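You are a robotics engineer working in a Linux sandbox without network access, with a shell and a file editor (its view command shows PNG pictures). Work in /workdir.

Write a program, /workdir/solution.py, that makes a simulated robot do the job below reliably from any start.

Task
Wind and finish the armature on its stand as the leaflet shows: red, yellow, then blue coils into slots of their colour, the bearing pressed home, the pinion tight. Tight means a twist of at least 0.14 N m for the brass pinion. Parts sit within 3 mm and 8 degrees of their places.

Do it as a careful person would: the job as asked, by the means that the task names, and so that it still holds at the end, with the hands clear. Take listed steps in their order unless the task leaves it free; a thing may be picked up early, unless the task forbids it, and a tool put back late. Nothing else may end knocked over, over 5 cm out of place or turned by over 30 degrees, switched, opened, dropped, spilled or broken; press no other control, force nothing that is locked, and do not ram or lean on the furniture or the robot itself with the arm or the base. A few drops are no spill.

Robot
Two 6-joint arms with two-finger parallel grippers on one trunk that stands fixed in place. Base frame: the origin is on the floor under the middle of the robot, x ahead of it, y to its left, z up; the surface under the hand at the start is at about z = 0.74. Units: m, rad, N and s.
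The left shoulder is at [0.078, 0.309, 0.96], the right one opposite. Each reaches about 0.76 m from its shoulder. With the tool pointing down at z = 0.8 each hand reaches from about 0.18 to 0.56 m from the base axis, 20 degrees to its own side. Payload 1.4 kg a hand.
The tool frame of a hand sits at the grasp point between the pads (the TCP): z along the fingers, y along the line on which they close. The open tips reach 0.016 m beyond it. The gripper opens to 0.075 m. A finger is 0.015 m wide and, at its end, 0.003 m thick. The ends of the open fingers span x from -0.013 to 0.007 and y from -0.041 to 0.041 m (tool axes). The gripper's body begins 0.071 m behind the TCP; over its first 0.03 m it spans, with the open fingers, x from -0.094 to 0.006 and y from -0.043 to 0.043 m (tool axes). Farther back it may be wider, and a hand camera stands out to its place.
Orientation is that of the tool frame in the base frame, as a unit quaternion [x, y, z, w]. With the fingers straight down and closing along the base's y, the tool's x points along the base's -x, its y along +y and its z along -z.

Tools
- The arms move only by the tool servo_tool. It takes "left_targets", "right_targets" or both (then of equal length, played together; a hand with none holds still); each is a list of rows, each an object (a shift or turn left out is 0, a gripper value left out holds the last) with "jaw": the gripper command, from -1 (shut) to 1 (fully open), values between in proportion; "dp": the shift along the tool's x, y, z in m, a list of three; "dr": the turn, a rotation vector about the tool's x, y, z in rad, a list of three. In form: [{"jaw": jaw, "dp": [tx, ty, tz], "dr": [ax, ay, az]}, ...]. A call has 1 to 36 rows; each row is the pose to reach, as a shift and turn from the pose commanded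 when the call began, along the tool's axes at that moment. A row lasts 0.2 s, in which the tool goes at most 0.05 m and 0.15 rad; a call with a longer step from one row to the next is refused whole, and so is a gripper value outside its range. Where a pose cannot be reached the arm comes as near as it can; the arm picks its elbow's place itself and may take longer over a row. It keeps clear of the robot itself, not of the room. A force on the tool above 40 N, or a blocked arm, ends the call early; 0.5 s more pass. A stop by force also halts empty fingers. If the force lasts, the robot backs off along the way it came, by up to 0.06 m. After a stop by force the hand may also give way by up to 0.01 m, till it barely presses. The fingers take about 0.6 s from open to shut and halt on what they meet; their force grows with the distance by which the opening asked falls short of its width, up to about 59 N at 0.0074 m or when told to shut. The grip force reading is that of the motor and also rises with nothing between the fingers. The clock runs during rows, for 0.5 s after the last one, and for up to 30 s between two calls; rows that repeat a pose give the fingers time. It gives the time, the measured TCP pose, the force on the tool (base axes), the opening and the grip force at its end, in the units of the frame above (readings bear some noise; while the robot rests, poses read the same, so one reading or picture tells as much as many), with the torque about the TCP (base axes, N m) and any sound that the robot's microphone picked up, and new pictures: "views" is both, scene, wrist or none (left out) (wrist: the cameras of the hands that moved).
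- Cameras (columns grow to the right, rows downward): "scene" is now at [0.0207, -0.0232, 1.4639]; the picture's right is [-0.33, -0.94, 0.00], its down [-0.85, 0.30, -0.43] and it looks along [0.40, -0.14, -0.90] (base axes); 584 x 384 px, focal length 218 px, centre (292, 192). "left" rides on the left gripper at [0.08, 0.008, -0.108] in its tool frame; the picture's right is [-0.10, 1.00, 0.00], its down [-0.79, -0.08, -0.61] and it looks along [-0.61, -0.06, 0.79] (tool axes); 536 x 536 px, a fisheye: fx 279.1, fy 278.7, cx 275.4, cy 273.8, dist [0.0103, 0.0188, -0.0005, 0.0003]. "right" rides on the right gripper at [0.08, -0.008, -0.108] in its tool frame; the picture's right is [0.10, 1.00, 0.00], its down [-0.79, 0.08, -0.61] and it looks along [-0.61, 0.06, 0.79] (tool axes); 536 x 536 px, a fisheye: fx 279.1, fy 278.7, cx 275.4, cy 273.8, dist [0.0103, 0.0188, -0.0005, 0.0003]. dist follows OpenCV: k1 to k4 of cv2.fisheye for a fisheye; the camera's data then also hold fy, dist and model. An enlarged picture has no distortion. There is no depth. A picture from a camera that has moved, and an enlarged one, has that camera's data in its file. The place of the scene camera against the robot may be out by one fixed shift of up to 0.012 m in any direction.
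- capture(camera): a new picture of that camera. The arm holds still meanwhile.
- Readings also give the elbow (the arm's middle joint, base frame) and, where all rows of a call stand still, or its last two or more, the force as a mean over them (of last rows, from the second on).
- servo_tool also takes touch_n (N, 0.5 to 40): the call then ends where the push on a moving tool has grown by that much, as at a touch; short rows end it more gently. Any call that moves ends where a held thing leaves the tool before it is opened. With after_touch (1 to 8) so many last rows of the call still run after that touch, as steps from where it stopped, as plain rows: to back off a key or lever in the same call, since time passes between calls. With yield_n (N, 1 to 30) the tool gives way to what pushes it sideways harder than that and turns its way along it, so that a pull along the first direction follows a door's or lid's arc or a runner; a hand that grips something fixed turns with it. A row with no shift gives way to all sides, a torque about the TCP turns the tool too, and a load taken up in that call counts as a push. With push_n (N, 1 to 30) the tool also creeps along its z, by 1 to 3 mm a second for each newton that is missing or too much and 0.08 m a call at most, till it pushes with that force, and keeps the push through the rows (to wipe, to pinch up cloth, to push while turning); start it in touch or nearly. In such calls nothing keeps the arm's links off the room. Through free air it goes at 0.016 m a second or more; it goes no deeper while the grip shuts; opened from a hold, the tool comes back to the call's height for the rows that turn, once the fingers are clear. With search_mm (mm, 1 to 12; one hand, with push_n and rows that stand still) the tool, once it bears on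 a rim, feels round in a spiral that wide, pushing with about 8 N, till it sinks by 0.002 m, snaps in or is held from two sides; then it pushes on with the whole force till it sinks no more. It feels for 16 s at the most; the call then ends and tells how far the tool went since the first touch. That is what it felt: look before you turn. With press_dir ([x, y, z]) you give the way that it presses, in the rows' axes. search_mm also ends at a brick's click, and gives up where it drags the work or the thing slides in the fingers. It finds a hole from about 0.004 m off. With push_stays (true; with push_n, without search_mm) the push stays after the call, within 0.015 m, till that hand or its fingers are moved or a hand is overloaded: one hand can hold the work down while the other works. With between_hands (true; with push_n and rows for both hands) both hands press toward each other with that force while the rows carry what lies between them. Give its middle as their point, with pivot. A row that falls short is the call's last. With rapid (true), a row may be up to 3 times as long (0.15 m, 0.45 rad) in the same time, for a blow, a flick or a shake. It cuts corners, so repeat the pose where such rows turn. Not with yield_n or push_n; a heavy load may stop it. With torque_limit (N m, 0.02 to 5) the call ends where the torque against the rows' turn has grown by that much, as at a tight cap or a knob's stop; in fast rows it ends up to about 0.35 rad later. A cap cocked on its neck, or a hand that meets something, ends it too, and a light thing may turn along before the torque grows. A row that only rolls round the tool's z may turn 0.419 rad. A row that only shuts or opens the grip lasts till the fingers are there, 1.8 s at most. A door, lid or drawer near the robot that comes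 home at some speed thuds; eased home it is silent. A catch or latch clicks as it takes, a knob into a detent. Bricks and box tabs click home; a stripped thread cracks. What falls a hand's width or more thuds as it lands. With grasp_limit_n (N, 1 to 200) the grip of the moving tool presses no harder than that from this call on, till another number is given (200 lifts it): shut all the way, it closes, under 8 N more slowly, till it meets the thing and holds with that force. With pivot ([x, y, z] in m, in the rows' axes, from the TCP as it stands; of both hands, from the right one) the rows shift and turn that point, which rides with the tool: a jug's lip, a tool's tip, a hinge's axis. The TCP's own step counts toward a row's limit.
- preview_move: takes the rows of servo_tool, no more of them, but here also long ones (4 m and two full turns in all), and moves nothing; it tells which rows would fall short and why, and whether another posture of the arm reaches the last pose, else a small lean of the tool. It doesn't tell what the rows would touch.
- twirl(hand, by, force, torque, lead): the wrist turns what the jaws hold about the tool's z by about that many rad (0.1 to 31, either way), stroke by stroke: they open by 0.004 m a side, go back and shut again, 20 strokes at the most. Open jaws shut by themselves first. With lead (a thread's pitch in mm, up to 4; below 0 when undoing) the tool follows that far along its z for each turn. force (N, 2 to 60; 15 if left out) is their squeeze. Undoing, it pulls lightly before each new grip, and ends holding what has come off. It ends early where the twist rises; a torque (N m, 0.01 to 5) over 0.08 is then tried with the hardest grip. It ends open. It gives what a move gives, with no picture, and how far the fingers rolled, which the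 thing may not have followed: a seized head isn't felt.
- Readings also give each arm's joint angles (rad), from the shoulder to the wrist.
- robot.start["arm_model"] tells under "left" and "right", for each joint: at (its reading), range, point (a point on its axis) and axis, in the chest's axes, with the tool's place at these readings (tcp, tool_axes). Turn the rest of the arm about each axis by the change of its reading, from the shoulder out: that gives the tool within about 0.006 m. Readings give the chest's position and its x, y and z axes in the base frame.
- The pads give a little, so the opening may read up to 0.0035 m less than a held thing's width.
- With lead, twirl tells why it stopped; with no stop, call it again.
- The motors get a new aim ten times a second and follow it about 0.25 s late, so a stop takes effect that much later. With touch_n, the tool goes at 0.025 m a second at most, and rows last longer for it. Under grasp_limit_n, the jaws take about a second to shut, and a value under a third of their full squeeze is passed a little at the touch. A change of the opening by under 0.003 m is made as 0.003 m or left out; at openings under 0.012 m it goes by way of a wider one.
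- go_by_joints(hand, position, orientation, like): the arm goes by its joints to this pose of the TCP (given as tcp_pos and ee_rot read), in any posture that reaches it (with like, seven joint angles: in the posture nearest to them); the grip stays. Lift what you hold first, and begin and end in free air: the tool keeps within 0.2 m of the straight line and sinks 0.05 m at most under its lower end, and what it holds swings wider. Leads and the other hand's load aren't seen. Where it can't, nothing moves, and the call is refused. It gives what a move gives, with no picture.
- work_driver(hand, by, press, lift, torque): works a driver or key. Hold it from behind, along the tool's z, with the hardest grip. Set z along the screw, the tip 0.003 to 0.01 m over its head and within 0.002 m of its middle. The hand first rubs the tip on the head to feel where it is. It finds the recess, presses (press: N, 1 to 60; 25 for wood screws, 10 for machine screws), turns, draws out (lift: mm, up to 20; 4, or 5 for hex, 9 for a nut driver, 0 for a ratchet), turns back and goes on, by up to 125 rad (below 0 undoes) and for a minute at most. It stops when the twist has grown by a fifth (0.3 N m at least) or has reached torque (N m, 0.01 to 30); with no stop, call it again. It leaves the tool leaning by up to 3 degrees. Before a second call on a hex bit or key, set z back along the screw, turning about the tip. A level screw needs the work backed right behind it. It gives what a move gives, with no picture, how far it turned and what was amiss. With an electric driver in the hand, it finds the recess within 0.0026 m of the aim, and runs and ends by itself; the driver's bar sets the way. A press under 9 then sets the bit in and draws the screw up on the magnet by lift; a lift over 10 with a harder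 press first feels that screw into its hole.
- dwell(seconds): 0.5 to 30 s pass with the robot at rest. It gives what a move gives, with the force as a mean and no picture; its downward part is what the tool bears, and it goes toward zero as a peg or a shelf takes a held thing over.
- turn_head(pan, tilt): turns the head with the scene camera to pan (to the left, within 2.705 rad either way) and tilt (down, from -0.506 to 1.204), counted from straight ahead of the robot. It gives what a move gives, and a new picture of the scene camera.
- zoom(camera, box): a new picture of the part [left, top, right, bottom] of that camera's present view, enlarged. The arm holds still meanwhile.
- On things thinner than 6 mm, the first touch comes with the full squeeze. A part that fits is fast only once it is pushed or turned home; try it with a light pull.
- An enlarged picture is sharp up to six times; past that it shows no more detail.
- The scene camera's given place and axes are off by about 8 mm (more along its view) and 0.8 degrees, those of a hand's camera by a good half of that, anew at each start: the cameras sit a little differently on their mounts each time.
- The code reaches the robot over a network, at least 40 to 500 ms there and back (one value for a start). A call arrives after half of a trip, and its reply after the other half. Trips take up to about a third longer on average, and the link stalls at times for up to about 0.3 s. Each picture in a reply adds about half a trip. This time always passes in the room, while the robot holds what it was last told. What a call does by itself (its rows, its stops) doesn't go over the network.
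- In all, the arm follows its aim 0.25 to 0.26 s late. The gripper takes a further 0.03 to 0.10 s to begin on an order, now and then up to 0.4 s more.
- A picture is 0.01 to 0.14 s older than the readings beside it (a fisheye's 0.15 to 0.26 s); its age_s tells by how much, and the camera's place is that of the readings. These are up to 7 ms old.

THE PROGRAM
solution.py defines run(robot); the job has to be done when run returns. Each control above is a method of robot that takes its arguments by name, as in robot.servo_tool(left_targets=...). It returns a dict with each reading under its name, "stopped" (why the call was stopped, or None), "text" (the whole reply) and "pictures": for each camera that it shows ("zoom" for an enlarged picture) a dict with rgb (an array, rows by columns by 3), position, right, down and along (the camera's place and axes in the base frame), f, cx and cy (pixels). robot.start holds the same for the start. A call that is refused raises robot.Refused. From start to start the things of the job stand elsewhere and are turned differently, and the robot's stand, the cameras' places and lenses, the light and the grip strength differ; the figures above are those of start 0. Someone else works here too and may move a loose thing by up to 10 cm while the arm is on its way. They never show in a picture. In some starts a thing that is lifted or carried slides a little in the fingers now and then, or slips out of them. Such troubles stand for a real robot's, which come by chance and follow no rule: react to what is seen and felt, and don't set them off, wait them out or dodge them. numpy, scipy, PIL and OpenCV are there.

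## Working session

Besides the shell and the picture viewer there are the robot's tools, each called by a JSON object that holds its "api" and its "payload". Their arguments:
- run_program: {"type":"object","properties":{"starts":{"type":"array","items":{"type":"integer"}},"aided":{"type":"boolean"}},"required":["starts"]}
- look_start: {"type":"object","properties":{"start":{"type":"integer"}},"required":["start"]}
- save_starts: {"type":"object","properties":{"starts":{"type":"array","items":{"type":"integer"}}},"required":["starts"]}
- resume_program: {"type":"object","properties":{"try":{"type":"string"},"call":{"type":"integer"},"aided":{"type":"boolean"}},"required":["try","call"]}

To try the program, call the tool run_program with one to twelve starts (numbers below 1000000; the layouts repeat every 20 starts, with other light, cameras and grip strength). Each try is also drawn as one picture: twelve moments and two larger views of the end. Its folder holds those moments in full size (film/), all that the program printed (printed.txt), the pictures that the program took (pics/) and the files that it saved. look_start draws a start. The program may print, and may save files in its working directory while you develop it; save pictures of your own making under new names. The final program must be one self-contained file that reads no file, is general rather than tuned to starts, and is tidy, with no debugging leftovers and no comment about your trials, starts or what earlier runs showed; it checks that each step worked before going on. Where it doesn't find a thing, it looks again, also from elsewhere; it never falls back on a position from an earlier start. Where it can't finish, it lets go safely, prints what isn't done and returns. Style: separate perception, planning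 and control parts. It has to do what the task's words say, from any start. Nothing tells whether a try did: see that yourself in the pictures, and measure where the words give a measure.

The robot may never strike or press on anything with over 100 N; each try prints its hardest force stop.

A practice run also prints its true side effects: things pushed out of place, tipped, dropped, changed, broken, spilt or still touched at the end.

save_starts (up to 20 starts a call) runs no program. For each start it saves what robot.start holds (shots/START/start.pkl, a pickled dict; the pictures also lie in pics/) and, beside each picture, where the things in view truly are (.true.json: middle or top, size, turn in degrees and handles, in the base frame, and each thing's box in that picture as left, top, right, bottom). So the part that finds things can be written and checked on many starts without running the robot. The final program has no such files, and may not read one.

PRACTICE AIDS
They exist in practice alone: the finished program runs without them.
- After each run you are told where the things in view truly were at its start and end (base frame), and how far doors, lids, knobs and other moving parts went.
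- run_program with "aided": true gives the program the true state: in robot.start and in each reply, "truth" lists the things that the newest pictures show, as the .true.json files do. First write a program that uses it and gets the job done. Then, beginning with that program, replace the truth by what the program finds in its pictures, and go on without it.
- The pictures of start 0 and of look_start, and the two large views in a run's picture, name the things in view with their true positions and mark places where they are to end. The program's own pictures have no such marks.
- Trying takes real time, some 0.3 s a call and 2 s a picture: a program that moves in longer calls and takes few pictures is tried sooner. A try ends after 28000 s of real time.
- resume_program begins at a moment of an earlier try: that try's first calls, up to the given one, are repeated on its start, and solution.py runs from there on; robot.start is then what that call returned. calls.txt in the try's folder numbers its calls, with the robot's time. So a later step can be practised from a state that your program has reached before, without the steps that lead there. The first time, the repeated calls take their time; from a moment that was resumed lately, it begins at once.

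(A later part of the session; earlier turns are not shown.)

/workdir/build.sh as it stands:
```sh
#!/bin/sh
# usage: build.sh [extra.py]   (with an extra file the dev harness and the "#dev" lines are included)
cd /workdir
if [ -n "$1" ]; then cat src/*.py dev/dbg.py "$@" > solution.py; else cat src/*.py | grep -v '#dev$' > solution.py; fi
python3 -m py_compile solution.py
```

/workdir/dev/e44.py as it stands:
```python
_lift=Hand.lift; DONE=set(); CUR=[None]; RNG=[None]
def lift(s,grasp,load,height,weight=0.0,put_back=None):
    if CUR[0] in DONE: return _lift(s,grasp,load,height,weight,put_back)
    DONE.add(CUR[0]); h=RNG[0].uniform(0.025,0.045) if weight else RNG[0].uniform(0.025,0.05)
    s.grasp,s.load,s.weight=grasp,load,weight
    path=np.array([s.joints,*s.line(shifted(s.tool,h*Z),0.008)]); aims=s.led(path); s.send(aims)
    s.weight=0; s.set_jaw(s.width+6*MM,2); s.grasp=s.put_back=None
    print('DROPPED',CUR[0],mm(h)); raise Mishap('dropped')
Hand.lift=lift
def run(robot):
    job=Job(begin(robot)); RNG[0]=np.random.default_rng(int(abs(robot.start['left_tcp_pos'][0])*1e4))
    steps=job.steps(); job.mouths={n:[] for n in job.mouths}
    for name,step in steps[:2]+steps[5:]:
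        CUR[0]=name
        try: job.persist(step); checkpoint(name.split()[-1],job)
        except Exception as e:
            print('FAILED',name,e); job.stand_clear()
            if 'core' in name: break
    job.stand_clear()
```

{"api": "resume_program", "payload": {"try": "068_start22", "call": 309}}

```text
start 22: the program ran to its end; ended at 984 s after 186 calls; force stops 0; side effects: none; picture: runs/071_start22/film.png
truly, at the start (base frame, m): unwound core middle [0.53, -0.26, 0.828], turned -70.0 degrees; red sleeved coil middle [0.495, 0.038, 0.768], turned 0.0 degrees; red sleeved coil middle [0.495, 0.08, 0.768], turned 0.0 degrees; yellow sleeved coil middle [0.495, 0.122, 0.772], turned 0.0 degrees; yellow sleeved coil middle [0.495, 0.164, 0.772], turned 0.0 degrees; blue sleeved coil middle [0.495, 0.206, 0.776], turned 0.0 degrees; blue sleeved coil middle [0.495, 0.248, 0.776], turned 0.0 degrees; binding band middle [0.468, -0.395, 0.746], turned -109.0 degrees; shaft collar middle [0.317, -0.109, 0.744], turned -81.0 degrees; cooling fan middle [0.339, -0.214, 0.745], turned -113.0 degrees; ball bearing middle [0.368, -0.319, 0.744], turned -78.0 degrees; brass pinion middle [0.559, -0.455, 0.749], turned -74.0 degrees
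truly, at the end (base frame, m): unwound core middle [0.455, -0.1, 0.833], turned -92.0 degrees; red sleeved coil middle [0.495, 0.038, 0.768], turned 0.0 degrees; red sleeved coil middle [0.495, 0.08, 0.768], turned 0.0 degrees; yellow sleeved coil middle [0.495, 0.122, 0.772], turned 0.0 degrees; yellow sleeved coil middle [0.495, 0.164, 0.772], turned 0.0 degrees; blue sleeved coil middle [0.495, 0.206, 0.776], turned 0.0 degrees; blue sleeved coil middle [0.495, 0.248, 0.776], turned 0.0 degrees; binding band middle [0.456, -0.1, 0.852], turned -82.0 degrees; shaft collar middle [0.318, -0.108, 0.744], turned -81.0 degrees; cooling fan middle [0.454, -0.1, 0.879], turned -106.0 degrees; ball bearing middle [0.454, -0.1, 0.897], turned -52.0 degrees; brass pinion middle [0.454, -0.1, 0.91], turned 3.0 degrees
[309] left 24 [-1.6  2.8 -2.1 -0.7 -0.3  1. ]
[309] right 309 [ 3.1  8.2 -4.8 -3.7  7.   8.8]
```

```bash
cd /workdir && grep -v twist runs/071_start22/log.txt | head -50
```

```text
[309] left 24 [-1.6  2.8 -2.1 -0.7 -0.3  1. ]
[309] right 309 [ 3.1  8.2 -4.8 -3.7  7.   8.8]
[311]   found pinion [ 542.3 -403.4  740. ] 0.74 0.66
[314]   on shaft 0.07 [ 0.   0.4 56.9] core [-2.6  2.5  0.8] [0.1 0.2 0.1]
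[316]   on shaft 0.08 [ 0.4  1.1 56.2] core [-2.6  2.4  0.7] [0.1 0.3 0.1]
[320]   fallen? 0.66 [ 547.7 -411.   746.6] [ 0.04 -0.01 -1.  ] [1.   0.   0.04]
[320] --- right pinion right grasp 144 end 48 None -24.9
[322]   fallen at [ 548.3 -411.1  749.4] [ 0.01 -0.01 -1.  ] [ 0.87 -0.5   0.01]
[324]   fallen at [ 548.6 -410.4  749.8] [-0.01 -0.01 -1.  ] [ 0.87 -0.5  -0.  ]
[325]   at fallen [-1.6  1.2 -0.9] [0.2 0.6 0.1] dq [ 3.4 -1.7 -6.1 13.6  6.9  6.3] F [ 0.6 -1.4 -1.1] w 40.2
[327]   gripped [0.3 0.2 4.4] [-0.1  0.1  0.1] dq [ 3.  -4.  -5.3  5.9  5.9  7.3] F [ 2.2 -2.7 -0.5] w 24.3
[333]   laid [ 4.9 -0.2 -0.5] [-0.1 -0.8 -0.6] dq [ 1.9  5.5 -3.8  2.5  5.9  5.7] F [-1.8 -0.3  1.6] w 24.3
[338]   fallen? 0.72 [342.6  40.9 748.1] [0.   1.   0.02] [-1.  0.  0.]
[338] --- right pinion left grasp -44 end 17 17 -2.1
[342]   fallen at [341.2  31.  750.4] [0.   1.   0.01] [-1.  0.  0.]
[344]   fallen at [341.   31.2 750.7] [-0.    1.    0.01] [-1. -0.  0.]
[345]   at fallen [ 2.3 -1.2  1. ] [-0.1 -0.5 -0.1] dq [  2.8  -2.4 -10.1  -2.1   7.2   3.7] F [ 1.   0.6 -0.4] w 41.0
[347]   gripped [ 3.4 -2.2  3.5] [-0.3 -0.9 -0.2] dq [ 3.4 -1.2 -7.   0.3  6.1  5.9] F [ 0.8 -0.7  0.1] w 23.8
[351]   laid [ 1.4 -1.6 -2.1] [-0.5  0.1  0.1] dq [ 0.7  9.  -8.5  1.8  6.5  6.1] F [-0.4  1.9  1. ] w 23.8
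[358]   fallen? 0.71 [345.   48.5 746.4] [0.01 0.01 1.  ] [ 1.    0.   -0.01]
[358] --- pinion right 20 50 27
[360]   ring at [345.3  50.6 741.5] 0.5
[362]   ring at [345.2  50.4 741.4] 0.5
[363]   at ring [ 1.3 -0.3  0.2] [ 0.  -0.2 -0. ] dq [ 0.2 -1.1 -7.2 -1.2  6.5  5.2] F [ 0.  -0.9  0.1] w 44.0
[366]   in hand 0.94 [-0.   0.3  0.2] [ 0.4  0.2 -0.4]
[370]   in hand 0.90 [-0. -0. -0.] [-0.1 -0.  -0. ]
[373]   in hand 0.91 [ 0. -0. -0.] [-0. -0. -0.]
[373]   on core [-0.8 -0.2 69.3] tip 0.1 gap 2.7 miss [ 1.   0.3 -0. ] lean [ 0.53 -0.15]
[383]   in hand 0.91 [-0. -0.  0.] [-0.1 -0.1 -0.1]
[383]   on core [-2.3 -0.9 69.7] tip 0.4 gap 3.1 miss [ 2.5  1.  -0. ] lean [ 0.53 -0.05]
[393]   in hand 0.92 [ 0.  0. -0.] [ 0. -0. -0.]
[393]   on core [ 0.2  0.3 70.4] tip 0.6 gap 3.8 miss [ 0.1 -0.1  0. ] lean [0.55 0.01]
[396]   in hand 0.90 [ 0. -0.  0.] [-0. -0. -0.]
[396]   dipped [-0.5  0.  63.6] gap -3.0 lean [0.58 0.07]
[400]   on shaft 0.91 [-0.4 -0.3 60. ] core [-1.7  1.8  0.5] [-0.1  0.6 -0.1]
[404]   on shaft 0.96 [-0.1 -0.2 60.1] core [-2.9  2.8  1. ] [0.1 0.3 0.2]
[404]   tip off [-0.2 -0.2 -1.9]
[412]   on shaft 0.90 [ 0.  -0.2 59.3] core [-2.7  2.4  1. ] [ 0.2  0.1 -2.2]
[412]   tip off [-0.7  1.8 -1.1]
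[421]   on shaft 0.91 [ 0.2 -0.1 58.8] core [-2.5  2.8  1. ] [ 0.2  0.1 -2.2]
[421]   tip off [-0.2  0.3  0.3]
[429]   on shaft 0.90 [ 0.1 -0.2 58.2] core [-2.6  3.   1.1] [ 0.2  0.  -2.2]
[429]   tip off [-0.4  0.8  0.9]
[437]   on shaft 0.94 [ 0.1 -0.2 57.5] core [-2.7  2.6  1. ] [ 0.2  0.  -2.2]
[437]   tip off [0.5 0.8 1.7]
[445]   on shaft 0.90 [ 0.1 -0.1 56.9] core [-2.6  2.6  1. ] [ 0.2  0.  -2.2]
[445]   tip off [-0.2  1.5  2.5]
[454]   on shaft 0.92 [ 0.1 -0.2 56.4] core [-2.6  2.5  0.9] [ 0.2 -0.1 -2.2]
[454]   tip off [-1.   1.1  0.1]
[462]   on shaft 0.91 [ 0.1 -0.  55.6] core [-2.5  2.8  1.1] [ 0.2 -0.1 -2. ]
```

```bash
cd /workdir && sed -i 's/^_lift=Hand.lift; DONE=set();/_lift=Hand.lift; DONE={"the core in its stand"};/' dev/e44.py && head -3 dev/e44.py && ./build.sh dev/e44.py
```

```text
_lift=Hand.lift; DONE={"the core in its stand"}; CUR=[None]; RNG=[None]
def lift(s,grasp,load,height,weight=0.0,put_back=None):
    if CUR[0] in DONE: return _lift(s,grasp,load,height,weight,put_back)
```

{"api": "run_program", "payload": {"starts": [21,23,24,25,26,27]}}

```text
start 21: the program ran to its end; ended at 974 s after 499 calls; force stops 0; side effects: none; picture: runs/072_start21/film.png
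truly, at the start (base frame, m): unwound core middle [0.53, -0.26, 0.828], turned -70.0 degrees; red sleeved coil middle [0.495, 0.038, 0.768], turned 0.0 degrees; red sleeved coil middle [0.495, 0.08, 0.768], turned 0.0 degrees; yellow sleeved coil middle [0.495, 0.122, 0.772], turned 0.0 degrees; yellow sleeved coil middle [0.495, 0.164, 0.772], turned 0.0 degrees; blue sleeved coil middle [0.495, 0.206, 0.776], turned 0.0 degrees; blue sleeved coil middle [0.495, 0.248, 0.776], turned 0.0 degrees; binding band middle [0.519, -0.423, 0.746], turned -88.0 degrees; shaft collar middle [0.339, -0.116, 0.744], turned -93.0 degrees; cooling fan middle [0.434, -0.284, 0.745], turned -73.0 degrees; ball bearing middle [0.455, -0.438, 0.744], turned -68.0 degrees; brass pinion middle [0.386, -0.361, 0.749], turned -103.0 degrees; leaflet middle [0.711, -0.161, 0.873], turned -90.0 degrees
truly, at the end (base frame, m): unwound core middle [0.455, -0.1, 0.832], turned -92.0 degrees; red sleeved coil middle [0.495, 0.038, 0.768], turned 0.0 degrees; red sleeved coil middle [0.495, 0.08, 0.768], turned 0.0 degrees; yellow sleeved coil middle [0.495, 0.122, 0.772], turned 0.0 degrees; yellow sleeved coil middle [0.495, 0.164, 0.772], turned 0.0 degrees; blue sleeved coil middle [0.495, 0.206, 0.776], turned 0.0 degrees; blue sleeved coil middle [0.495, 0.248, 0.776], turned 0.0 degrees; binding band middle [0.456, -0.101, 0.852], turned -48.0 degrees; shaft collar middle [0.455, -0.1, 0.879], turned -103.0 degrees; cooling fan middle [0.455, -0.101, 0.887], turned -52.0 degrees; ball bearing middle [0.455, -0.1, 0.897], turned -20.0 degrees; brass pinion middle [0.455, -0.1, 0.91], turned 122.0 degrees
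[78] DROPPED the band 41.8
[78] went amiss: dropped
[126] DROPPED the collar 39.3
[126] went amiss: dropped
[194] DROPPED the fan 44.7
[194] went amiss: dropped
[250] DROPPED the bearing 48.9
[250] went amiss: dropped
[318]    [318] heard snap
[335] DROPPED the pinion 31.7
[335] went amiss: dropped

start 23: the program ran to its end; ended at 875 s after 458 calls; force stops 0; side effects: none; picture: runs/072_start23/film.png
truly, at the start (base frame, m): unwound core middle [0.53, -0.26, 0.828], turned -70.0 degrees; red sleeved coil middle [0.495, 0.038, 0.768], turned 0.0 degrees; red sleeved coil middle [0.495, 0.08, 0.768], turned 0.0 degrees; yellow sleeved coil middle [0.495, 0.122, 0.772], turned 0.0 degrees; yellow sleeved coil middle [0.495, 0.164, 0.772], turned 0.0 degrees; blue sleeved coil middle [0.495, 0.206, 0.776], turned 0.0 degrees; blue sleeved coil middle [0.495, 0.248, 0.776], turned 0.0 degrees; binding band middle [0.549, -0.379, 0.746], turned -127.0 degrees; shaft collar middle [0.322, -0.123, 0.744], turned -88.0 degrees; cooling fan middle [0.375, -0.262, 0.745], turned -71.0 degrees; ball bearing middle [0.364, -0.346, 0.744], turned -111.0 degrees; brass pinion middle [0.625, -0.439, 0.749], turned -65.0 degrees; leaflet middle [0.749, -0.047, 0.873], turned -101.0 degrees
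truly, at the end (base frame, m): unwound core middle [0.455, -0.1, 0.833], turned -92.0 degrees; red sleeved coil middle [0.495, 0.038, 0.768], turned 0.0 degrees; red sleeved coil middle [0.495, 0.08, 0.768], turned 0.0 degrees; yellow sleeved coil middle [0.495, 0.122, 0.772], turned 0.0 degrees; yellow sleeved coil middle [0.495, 0.164, 0.772], turned 0.0 degrees; blue sleeved coil middle [0.495, 0.206, 0.776], turned 0.0 degrees; blue sleeved coil middle [0.495, 0.248, 0.776], turned 0.0 degrees; binding band middle [0.456, -0.098, 0.852], turned -93.0 degrees; shaft collar middle [0.456, -0.1, 0.879], turned -98.0 degrees; cooling fan middle [0.456, -0.1, 0.887], turned -53.0 degrees; ball bearing middle [0.456, -0.1, 0.897], turned -77.0 degrees; brass pinion middle [0.456, -0.1, 0.91], turned -33.0 degrees
[67] DROPPED the band 30.6
[67] went amiss: dropped
[117] DROPPED the collar 44.7
[117] went amiss: dropped
[178] DROPPED the fan 29.8
[178] went amiss: dropped
[234] DROPPED the bearing 46.9
[234] went amiss: dropped
[278]    [278] heard snap
[295] DROPPED the pinion 38.2
[295] went amiss: dropped

start 24: the program ran to its end; ended at 1033 s after 516 calls; force stops 0; side effects: none; picture: runs/072_start24/film.png
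truly, at the start (base frame, m): unwound core middle [0.53, -0.26, 0.828], turned -70.0 degrees; red sleeved coil middle [0.495, 0.038, 0.768], turned 0.0 degrees; red sleeved coil middle [0.495, 0.08, 0.768], turned 0.0 degrees; yellow sleeved coil middle [0.495, 0.122, 0.772], turned 0.0 degrees; yellow sleeved coil middle [0.495, 0.164, 0.772], turned 0.0 degrees; blue sleeved coil middle [0.495, 0.206, 0.776], turned 0.0 degrees; blue sleeved coil middle [0.495, 0.248, 0.776], turned 0.0 degrees; binding band middle [0.541, -0.409, 0.746], turned -100.0 degrees; shaft collar middle [0.538, -0.157, 0.744], turned -71.0 degrees; cooling fan middle [0.43, -0.308, 0.745], turned -55.0 degrees; ball bearing middle [0.393, -0.427, 0.744], turned -59.0 degrees; brass pinion middle [0.404, -0.488, 0.749], turned -106.0 degrees
truly, at the end (base frame, m): unwound core middle [0.455, -0.1, 0.832], turned -92.0 degrees; red sleeved coil middle [0.495, 0.038, 0.768], turned 0.0 degrees; red sleeved coil middle [0.495, 0.08, 0.768], turned 0.0 degrees; yellow sleeved coil middle [0.495, 0.122, 0.772], turned 0.0 degrees; yellow sleeved coil middle [0.495, 0.164, 0.772], turned 0.0 degrees; blue sleeved coil middle [0.495, 0.206, 0.776], turned 0.0 degrees; blue sleeved coil middle [0.495, 0.248, 0.776], turned 0.0 degrees; binding band middle [0.457, -0.101, 0.852], turned -62.0 degrees; shaft collar middle [0.455, -0.101, 0.879], turned -79.0 degrees; cooling fan middle [0.455, -0.1, 0.887], turned -34.0 degrees; ball bearing middle [0.455, -0.1, 0.897], turned -11.0 degrees; brass pinion middle [0.455, -0.1, 0.91], turned 92.0 degrees
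[73] DROPPED the band 37.6
[73] went amiss: dropped
[127] DROPPED the collar 29.4
[127] went amiss: dropped
[197] DROPPED the fan 45.5
[197] went amiss: dropped
[253] DROPPED the bearing 37.0
[253] went amiss: dropped
[310]    [310] heard snap
[327] DROPPED the pinion 43.4
[327] went amiss: dropped

start 25: the program ran to its end; ended at 942 s after 489 calls; force stops 0; side effects: none; picture: runs/072_start25/film.png
truly, at the start (base frame, m): unwound core middle [0.53, -0.26, 0.828], turned -70.0 degrees; red sleeved coil middle [0.495, 0.038, 0.768], turned 0.0 degrees; red sleeved coil middle [0.495, 0.08, 0.768], turned 0.0 degrees; yellow sleeved coil middle [0.495, 0.122, 0.772], turned 0.0 degrees; yellow sleeved coil middle [0.495, 0.164, 0.772], turned 0.0 degrees; blue sleeved coil middle [0.495, 0.206, 0.776], turned 0.0 degrees; blue sleeved coil middle [0.495, 0.248, 0.776], turned 0.0 degrees; binding band middle [0.515, -0.349, 0.746], turned -82.0 degrees; shaft collar middle [0.564, -0.095, 0.744], turned -79.0 degrees; cooling fan middle [0.346, -0.284, 0.745], turned -125.0 degrees; ball bearing middle [0.494, -0.441, 0.744], turned -101.0 degrees; brass pinion middle [0.637, -0.397, 0.749], turned -63.0 degrees
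truly, at the end (base frame, m): unwound core middle [0.455, -0.1, 0.833], turned -92.0 degrees; red sleeved coil middle [0.495, 0.038, 0.768], turned 0.0 degrees; red sleeved coil middle [0.495, 0.08, 0.768], turned 0.0 degrees; yellow sleeved coil middle [0.495, 0.122, 0.772], turned 0.0 degrees; yellow sleeved coil middle [0.495, 0.164, 0.772], turned 0.0 degrees; blue sleeved coil middle [0.495, 0.206, 0.776], turned 0.0 degrees; blue sleeved coil middle [0.495, 0.248, 0.776], turned 0.0 degrees; binding band middle [0.458, -0.101, 0.852], turned -52.0 degrees; shaft collar middle [0.455, -0.1, 0.879], turned -93.0 degrees; cooling fan middle [0.455, -0.101, 0.887], turned -105.0 degrees; ball bearing middle [0.455, -0.1, 0.897], turned -60.0 degrees; brass pinion middle [0.455, -0.1, 0.91], turned -31.0 degrees
[71] DROPPED the band 35.0
[71] went amiss: dropped
[119] DROPPED the collar 31.5
[119] went amiss: dropped
[202] DROPPED the fan 44.3
[202] went amiss: dropped
[281] DROPPED the bearing 25.5
[281] went amiss: dropped
[341]    [341] heard snap
[359] DROPPED the pinion 31.9
[359] went amiss: dropped

start 26: the program ran to its end; ended at 1129 s after 524 calls; force stops 0; side effects: none; picture: runs/072_start26/film.png
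truly, at the start (base frame, m): unwound core middle [0.53, -0.26, 0.828], turned -70.0 degrees; red sleeved coil middle [0.495, 0.038, 0.768], turned 0.0 degrees; red sleeved coil middle [0.495, 0.08, 0.768], turned 0.0 degrees; yellow sleeved coil middle [0.495, 0.122, 0.772], turned 0.0 degrees; yellow sleeved coil middle [0.495, 0.164, 0.772], turned 0.0 degrees; blue sleeved coil middle [0.495, 0.206, 0.776], turned 0.0 degrees; blue sleeved coil middle [0.495, 0.248, 0.776], turned 0.0 degrees; binding band middle [0.599, -0.396, 0.746], turned -108.0 degrees; shaft collar middle [0.41, -0.208, 0.744], turned -62.0 degrees; cooling fan middle [0.422, -0.284, 0.745], turned -93.0 degrees; ball bearing middle [0.487, -0.417, 0.744], turned -91.0 degrees; brass pinion middle [0.427, -0.394, 0.749], turned -96.0 degrees
truly, at the end (base frame, m): unwound core middle [0.455, -0.1, 0.833], turned -92.0 degrees; red sleeved coil middle [0.495, 0.038, 0.768], turned 0.0 degrees; red sleeved coil middle [0.495, 0.08, 0.768], turned 0.0 degrees; yellow sleeved coil middle [0.495, 0.122, 0.772], turned 0.0 degrees; yellow sleeved coil middle [0.495, 0.164, 0.772], turned 0.0 degrees; blue sleeved coil middle [0.495, 0.206, 0.776], turned 0.0 degrees; blue sleeved coil middle [0.495, 0.248, 0.776], turned 0.0 degrees; binding band middle [0.457, -0.1, 0.852], turned -72.0 degrees; shaft collar middle [0.455, -0.1, 0.879], turned -51.0 degrees; cooling fan middle [0.455, -0.1, 0.887], turned -70.0 degrees; ball bearing middle [0.456, -0.1, 0.897], turned -51.0 degrees; brass pinion middle [0.456, -0.1, 0.91], turned 47.0 degrees
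[72] DROPPED the band 29.7
[72] went amiss: dropped
[120] DROPPED the collar 35.3
[120] went amiss: dropped
[188] DROPPED the fan 44.8
[188] went amiss: dropped
[286] DROPPED the bearing 49.1
[286] went amiss: dropped
[336]    [336] heard snap
[353] DROPPED the pinion 36.2
[353] went amiss: dropped

start 27: the program ran to its end; ended at 1169 s after 592 calls; force stops 0; side effects: none; picture: runs/072_start27/film.png
truly, at the start (base frame, m): unwound core middle [0.53, -0.26, 0.828], turned -70.0 degrees; red sleeved coil middle [0.495, 0.038, 0.768], turned 0.0 degrees; red sleeved coil middle [0.495, 0.08, 0.768], turned 0.0 degrees; yellow sleeved coil middle [0.495, 0.122, 0.772], turned 0.0 degrees; yellow sleeved coil middle [0.495, 0.164, 0.772], turned 0.0 degrees; blue sleeved coil middle [0.495, 0.206, 0.776], turned 0.0 degrees; blue sleeved coil middle [0.495, 0.248, 0.776], turned 0.0 degrees; binding band middle [0.532, -0.362, 0.746], turned -102.0 degrees; shaft collar middle [0.539, -0.086, 0.744], turned -115.0 degrees; cooling fan middle [0.407, -0.36, 0.745], turned -97.0 degrees; ball bearing middle [0.353, -0.274, 0.744], turned -58.0 degrees; brass pinion middle [0.543, -0.446, 0.749], turned -125.0 degrees
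truly, at the end (base frame, m): unwound core middle [0.455, -0.1, 0.833], turned -92.0 degrees; red sleeved coil middle [0.495, 0.038, 0.768], turned 0.0 degrees; red sleeved coil middle [0.495, 0.08, 0.768], turned 0.0 degrees; yellow sleeved coil middle [0.495, 0.122, 0.772], turned 0.0 degrees; yellow sleeved coil middle [0.495, 0.164, 0.772], turned 0.0 degrees; blue sleeved coil middle [0.495, 0.206, 0.776], turned 0.0 degrees; blue sleeved coil middle [0.495, 0.248, 0.776], turned 0.0 degrees; binding band middle [0.456, -0.098, 0.852], turned -70.0 degrees; shaft collar middle [0.454, -0.1, 0.879], turned -130.0 degrees; cooling fan middle [0.454, -0.1, 0.887], turned -54.0 degrees; ball bearing middle [0.454, -0.1, 0.897], turned -34.0 degrees; brass pinion middle [0.454, -0.1, 0.91], turned 26.0 degrees
[65] DROPPED the band 29.6
[65] went amiss: dropped
[153] DROPPED the collar 30.6
[153] went amiss: dropped
[254] went amiss: the fan is not seen where it should be
[270] DROPPED the fan 45.8
[270] went amiss: dropped
[357] DROPPED the bearing 33.6
[357] went amiss: dropped
[412]    [412] heard snap
[428] DROPPED the pinion 42.7
[428] went amiss: dropped
```

```bash
cd /workdir && ./build.sh && python3 dev/unused.py; cat src/10_geometry.py; sed -n 1,119p src/30_shapes.py; cat src/40_find.py
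```

```text
unused ['_']
undefined []
sight {'hidden'}
lines 2292 longest [128, 128, 128, 128, 128] over 130: 0
# ======================================================================================
# Geometry: a pose is a 4 x 4 matrix, lengths are in metres
# ======================================================================================

MM = 1e-3
DEG = np.pi / 180
X, Y, Z = np.eye(3)
ORIGIN = np.zeros(3)


def rotation(vector):
    return Rotation.from_rotvec(np.asarray(vector, float)).as_matrix()


def rotation_vector(matrix):
    return Rotation.from_matrix(matrix).as_rotvec()


def pose(position=ORIGIN, axes=np.eye(3)):
    result = np.eye(4)
    result[:3, :3], result[:3, 3] = axes, position
    return result


def inverse(frame):
    return pose(-frame[:3, :3].T @ frame[:3, 3], frame[:3, :3].T)


def apply(frame, points):
    return np.asarray(points) @ frame[:3, :3].T + frame[:3, 3]


def upright(position, heading=0.0):
    return pose(position, rotation(heading * Z))


def shifted(frame, shift):
    return pose(frame[:3, 3] + shift, frame[:3, :3])


def nudged(frame, step):
    """The frame shifted by step[:3] and turned about its origin by step[3:] (outer axes)."""
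    return pose(frame[:3, 3] + step[:3], rotation(step[3:]) @ frame[:3, :3])


def turned(frame, point, turn):
    """The frame turned about a point, both given in its own axes."""
    return frame @ pose(point, rotation(turn)) @ pose(-point)


def difference(goal, frame):
    """The step that nudges frame onto goal."""
    return np.r_[goal[:3, 3] - frame[:3, 3], rotation_vector(goal[:3, :3] @ frame[:3, :3].T)]


def unit(vectors):
    return vectors / (np.linalg.norm(vectors, axis=-1, keepdims=True) + 1e-12)


def norm(vector):
    return float(np.linalg.norm(vector))


def wrap(angle, period=2 * np.pi):
    return (angle + period / 2) % period - period / 2


def heading_of(frame):
    return np.arctan2(frame[1, 0], frame[0, 0])


def lean_of(frame):
    return np.arccos(np.clip(frame[2, 2], -1, 1))


def radial(angles):
    angles = np.asarray(angles, float)
    return np.stack([np.cos(angles), np.sin(angles), np.zeros_like(angles)], -1)


def rectangle(half_x, half_y, height=0.0):
    return np.array([[half_x, half_y, height], [-half_x, half_y, height],
                     [-half_x, -half_y, height], [half_x, -half_y, height]], float)


def rings(*profile, count=72):
    """The corners of a body of revolution, from its (radius, height) profile."""
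    out = radial(np.arange(count) * 2 * np.pi / count)
    return np.vstack([out * radius + height * Z for radius, height in profile])


# ======================================================================================
# Perception: the shapes of the things (millimetres, each in its own frame, z up)
# ======================================================================================

is_red = colour(0, 11, 0.45)
is_yellow = colour(50, 9, 0.55)
is_blue = colour(222, 14, 0.45)
is_stand_blue = colour(203, 22, 0.17, 0.75)
is_copper = colour(20, 10, 0.45)
is_wire = colour(18, 8, 0.5)
is_wood = colour(32, 9, 0.27, 0.68)
is_teal = colour(168, 13, 0.35)
is_green = colour(148, 18, 0.2, darkest=8)
is_brass = colour(41, 8, 0.45)
is_cream = colour(50, 18, 0.13, 0.48)
COIL_COLOURS = {"red": is_red, "yellow": is_yellow, "blue": is_blue}

LIGHTER, DARKER, MUCH_DARKER = brighter(1.15), brighter(0.87), brighter(0.72)
EDGE_OF = {tint: border_of(tint) for tint in (is_red, is_yellow, is_blue, is_stand_blue, is_wood,
                                              is_teal, is_green, is_brass, is_cream)}
HOLE_IN = {tint: between(tint, 0.7) for tint in (is_red, is_yellow, is_blue, is_wood)}
BOSS_FOOT, BOSS_RIM = brighter(0.9, is_stand_blue), brighter(1.15, is_stand_blue)


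def on_stand(inner, outer):
    return ~is_stand_blue(inner) & is_stand_blue(outer)


def copper_edge(inner, outer):
    other = (outer[..., 1] < inner[..., 1] - 0.13) | (np.abs(wrap(outer[..., 0] - inner[..., 0], 360.0)) > 13)
    return is_copper(inner) & other


def any_edge(inner, outer):
    return (np.abs(inner[..., 2] - outer[..., 2]) > 0.08 * outer[..., 2]) | (outer[..., 1] > inner[..., 1] + 0.15)


def fingers_shape(opening, eye):
    """Both fingers at this opening, in the tool's frame."""
    outline, half = Outline(eye), opening / MM / 2
    for side in (-1, 1):
        outer = [(6, side * (half + y), z) for y, z in ((2.94, 14.5), (7.66, -12), (11.78, -22), (16.77, -34))]
        inner = [(x, side * (half + y), z)
                 for x, y, z in ((-4, -0.2, 13), (-15.4, 0.2, 5), (-24.2, 0.7, -5), (-41.9, 1.8, -27))]
        for corners, inward in ((outer, -side * Y), (inner, side * Y)):
            for start, end in zip(corners, corners[1:]):
                outline.line(start, end, inward, MUCH_DARKER)
        outline.line((5.5, side * (half + 0.9), 16), (5.5, side * (half + 2.1), 16), -Z, MUCH_DARKER, 0.3)
    return outline


def stand_shape(eye):
    """Origin on the bench under the socket; the socket's slot runs along y."""
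    outline = Outline(eye)
    outline.silhouette(np.vstack([rectangle(50 - dx, 60 - dy, z) for dx, dy, z in (
        (0, 2.5, 0), (2.5, 0, 0), (0, 2.5, 6.9), (2.5, 0, 6.9), (1.8, 1.8, 10.6))]), EDGE_OF[is_stand_blue], 150)
    for corner in rectangle(38, 48):
        outline.silhouette(corner + rings((4.2, 10.6), (4.2, 13.2), (3.6, 13.8), count=6)[:, [1, 0, 2]], on_stand, 18)
    outline.hide(20, 0, 40)
    outline.circle(20.1, 10.6, BOSS_FOOT, (0, 1), side=1)
    outline.circle(20.1, 32.1, BOSS_RIM, side=1)
    outline.silhouette(np.vstack([rectangle(10.5 - cut, 14.9 - cut, z) for cut, z in ((0, 32.3), (0, 39.7), (2.5, 42.2))]),
                       on_stand, 50)
    return outline


SLOTS = [(rotation((75 + 30 * k) * DEG * Z), list(COIL_COLOURS)[k // 2 % 3]) for k in range(12)]


def add_stripes(outline):
    """Adds the coloured stripes that run down the core's side from its slots."""
    for axes, name in SLOTS:
        edge, (out, side, _) = EDGE_OF[COIL_COLOURS[name]], axes.T
        if out @ (outline.eye - 30 * out) > 0.3 * norm(outline.eye[:2]):
            outline.line(axes @ (30, -1.7, -26.3), axes @ (30, 1.7, -26.3), Z, edge, 1)
            for sign in (-1, 1):
                outline.line(axes @ (30, sign * 2.53, -2), axes @ (30, sign * 2.53, -25.3), -sign * side, edge, 2)


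def core_shape(eye, heads=0.0):
    """Origin on the axis at the slots' tops; the cross pin and the red slots lie along y. Coils stand out by heads."""
    outline = Outline(eye)
    steepness = outline.eye[2] / norm(outline.eye)
    for axes, name in SLOTS:
        tint, (out, side, _) = COIL_COLOURS[name], axes.T
        if steepness > 0.25:
            outline.line(axes @ (16.84, -3.5, 0), axes @ (16.84, 3.5, 0), out, EDGE_OF[tint], 1.3)
            for sign in (-1, 1):
                outline.line(axes @ (19.8, sign * 4.83, 0), axes @ (28, sign * 4.83, 0), -sign * side, EDGE_OF[tint], 1.3)
        if steepness > 0.5:
            outline.loop((rectangle(3.78, 2.37, -1.14) + 23 * X) @ axes.T, HOLE_IN[tint], 1.5, 0.15)
    add_stripes(outline)
    outline.hide(7, 0, 70)
    if heads:
        outline.hide(20, -2, heads - 3)
    return outline


SHAFT_TOP = 66.6


def armature_shape(rings_on, eye):
    """The wound core's stripes and shaft, less what rings (radius, bottom, top) on it or over it hide."""
    outline = Outline(eye)
    add_stripes(outline)
    outline.flanks(5.58, 30, 45.5, any_edge, 1)
    outline.flanks(3.97, 48.5, 55.5, any_edge, 0.7)
    for radius, height in ((7.07, 27.83), (5.58, 28.43), (5.58, 46.06), (4.7, 46.88), (3.97, 47.08)):
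        outline.circle(radius, height, any_edge, (0, 1), side=1, count=40)
    outline.circle(3.38, SHAFT_TOP, any_edge, count=24)
    for ring in rings_on:
        outline.hide(*ring)
    return outline


COIL_HEIGHTS = {"red": 45.0, "yellow": 53.0, "blue": 61.0}
LEG, COIL_WIDTH = 22.22, 50.4 * MM


# ======================================================================================
# Perception: finding the things on the bench
# ======================================================================================

BENCH = 0.74


def bench_white(picture):
    """The colour that the grey bench has in this picture."""
    view = View(picture)
    spots = np.array([(x, y, BENCH) for x in np.linspace(0.25, 0.55, 20) for y in np.linspace(-0.45, 0.35, 40)])
    pixels = view.project(spots)
    colours = view.sample(pixels[view.shows(pixels)][None])[0]
    return np.median(colours[colours.sum(1) > 0.7 * np.percentile(colours.sum(1), 70)], axis=0)


def patches(view, mask, height, gap):
    """The mask's patches, laid on the level at this height: middle, heading of the width, width, length."""
    size = max(1, int(gap * view.pixels_per_metre(view.on_level(view.size / 2, height))))
    mask = cv2.morphologyEx(mask.astype(np.uint8), cv2.MORPH_CLOSE, np.ones((size, size), np.uint8))
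    found = []
    for contour in cv2.findContours(mask, cv2.RETR_EXTERNAL, cv2.CHAIN_APPROX_NONE)[0]:
        if len(contour) >= 8:
            middle, sides, angle = cv2.minAreaRect(view.on_level(contour[:, 0], height)[:, :2].astype(np.float32))
            found.append((np.array(middle), (angle + 90 * (sides[0] > sides[1])) * DEG, min(sides), max(sides)))
    return found


def tinted(tint):
    return lambda view: tint(view.hsv)


def slot_colours(view):
    return is_red(view.hsv) | is_yellow(view.hsv) | is_blue(view.hsv)


def dark_spots(view):
    light = view.hsv[..., 2]
    size = 2 * int(4 * MM * view.pixels_per_metre(view.on_level(view.size / 2, BENCH))) + 3
    return (light < 0.62 * cv2.morphologyEx(light, cv2.MORPH_CLOSE, np.ones((size, size), np.uint8))) & (view.hsv[..., 1] < 0.3)


class Thing:
    """What a thing looks like. Its patch in a picture lies at some height and has a width and length (mm)."""

    def __init__(self, name, shape, mask, level, widths, lengths, radius, height, headings=(0,), origin=0.0, squared=False):
        self.name, self.shape, self.mask = name, shape, mask
        self.widths, self.lengths = np.array(widths) * MM, np.array(lengths) * MM
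        self.level, self.radius, self.height, self.origin = level * MM, radius * MM, height * MM, origin * MM
        self.headings, self.squared = np.array(headings) * DEG, squared

    def sightings(self, view, allowed=lambda point: True):
        """Where the thing might stand in this view, the likeliest first, with their scores."""
        found = []
        for middle, heading, width, length in patches(view, self.mask(view), BENCH + self.level, 0.2 * self.radius):
            point = np.r_[middle, BENCH + self.origin]
            if self.widths[0] < width < self.widths[1] and self.lengths[0] < length < self.lengths[1] and allowed(point):
                guess, score = self.best_heading(view, upright(point, heading * self.squared), 0.5 * self.radius)
                found.append((on_bench(view, guess, self.origin), score))
        return sorted(found, key=lambda sighting: -sighting[1])

    def best_heading(self, view, guess, reach):
        return max((slide_onto(view, self.shape, guess @ upright(ORIGIN, turn), reach) for turn in self.headings),
                   key=lambda match: match[1])


def on_bench(view, frame, origin):
    """The frame moved along the line of sight till it stands at its height over the bench."""
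    return pose(view.on_level(view.project(frame[:3, 3]), BENCH + origin), frame[:3, :3])


STAND = Thing("stand", stand_shape, tinted(is_stand_blue), 6, (85, 125), (105, 150), 78, 42, squared=True)
RACK = Thing("rack", partial(rack_shape, ()), tinted(is_wood), 14, (60, 135), (225, 300), 60, 67, squared=True)
CORE = Thing("core", core_shape, slot_colours, 92, (35, 80), (50, 105), 30, 169, np.arange(0, 180, 7.5), origin=102)
BAND = Thing("band", band_shape, tinted(is_cream), 6, (25, 75), (48, 90), 29.5, 11.5)
COLLAR = Thing("collar", collar_shape, tinted(is_teal), 4, (12, 28), (15, 36), 10.4, 7.6)
FAN = Thing("fan", fan_shape, tinted(is_green), 4, (35, 64), (43, 72), 26.7, 9.5)
BEARING = Thing("bearing", bearing_shape, dark_spots, 6, (8, 28), (12, 36), 10.7, 8.3)
PINION = Thing("pinion", pinion_shape, tinted(is_brass), 9, (16, 36), (20, 52), 12.8, 17.5, np.arange(0, 25, 4.3))
RINGS = (BAND, COLLAR, FAN, BEARING, PINION)


def in_rack(place, bow):
    """The pose, in the rack's frame, of a coil in this place; bow is 1 or -1."""
    return upright(np.array([0, RACK_PLACES[place], RACK_FLOOR]) * MM, (1 - bow) * np.pi / 2)


def racked_coil(name):
    return partial(coil_shape, name, RACK_TOP - RACK_FLOOR + 2)


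def find_coils(view, rack):
    """The colour and the bow of the coil in each place of the rack that holds one."""
    coils = {}
    for place in range(len(RACK_PLACES)):
        scores = {}
        for name, tint in COIL_COLOURS.items():
            top = RACK_FLOOR + COIL_HEIGHTS[name]
            sleeve = np.array([(x, RACK_PLACES[place], top - z) for x in range(-8, 9, 2) for z in (0.5, 2, 3.5)])
            pixels = (view.project(apply(rack, (sleeve + y * Y) * MM)) for y in range(-12, 13, 2))
            if any(tint(view.colours_at(spots)).mean() > 0.4 for spots in pixels):
                for bow in (1, -1):
                    leans = [turned(rack @ in_rack(place, bow), 12 * MM * Z, lean * DEG * X) for lean in (-6, 0, 6)]
                    fits = [locate(view, racked_coil(name), guess, spread(1.5, 3, 2), 3 * MM) for guess in leans]
                    scores[name, bow] = max(fit.share for fit in fits)
        if scores and max(scores.values()) > 0.45:
            coils[place] = max(scores, key=scores.get)
    return coils


def find_leaflet(view):
    """The two ends of the leaflet's foot, left one first, or None."""
    light = cv2.GaussianBlur(view.hsv[..., 2], (0, 0), 1.0)
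    paper = (light > 1.3 * np.median(light[len(light) // 3:])) & (view.hsv[..., 1] < 0.2)
    paper = cv2.morphologyEx(paper.astype(np.uint8), cv2.MORPH_CLOSE, np.ones((5, 5), np.uint8))
    paper = cv2.morphologyEx(paper, cv2.MORPH_OPEN, np.ones((7, 7), np.uint8))
    for contour in sorted(cv2.findContours(paper, cv2.RETR_EXTERNAL, cv2.CHAIN_APPROX_NONE)[0], key=cv2.contourArea)[::-1]:
        corners = view.on_level(cv2.approxPolyDP(cv2.convexHull(contour), 4, True)[:, 0], BENCH)
        sides = [(a, b) for a, b in zip(corners, np.roll(corners, -1, 0)) if abs(a[1] - b[1]) > 0.15]
        if sides and corners[:, 0].min() > 0.4:
            return sorted(min(sides, key=lambda side: side[0][0] + side[1][0]), key=lambda corner: -corner[1])
    return None


def before_leaflet(foot, eye, point):
    """Whether this point on the bench is in plain view, and not just a picture on the leaflet."""
    if foot is None:
        return True
    left, right = foot
    side = lambda a, b: np.cross(b - a, point - a)[2]
    return side(left, right) < 0 or side(eye, left) > 0.01 or side(eye, right) < -0.01
```

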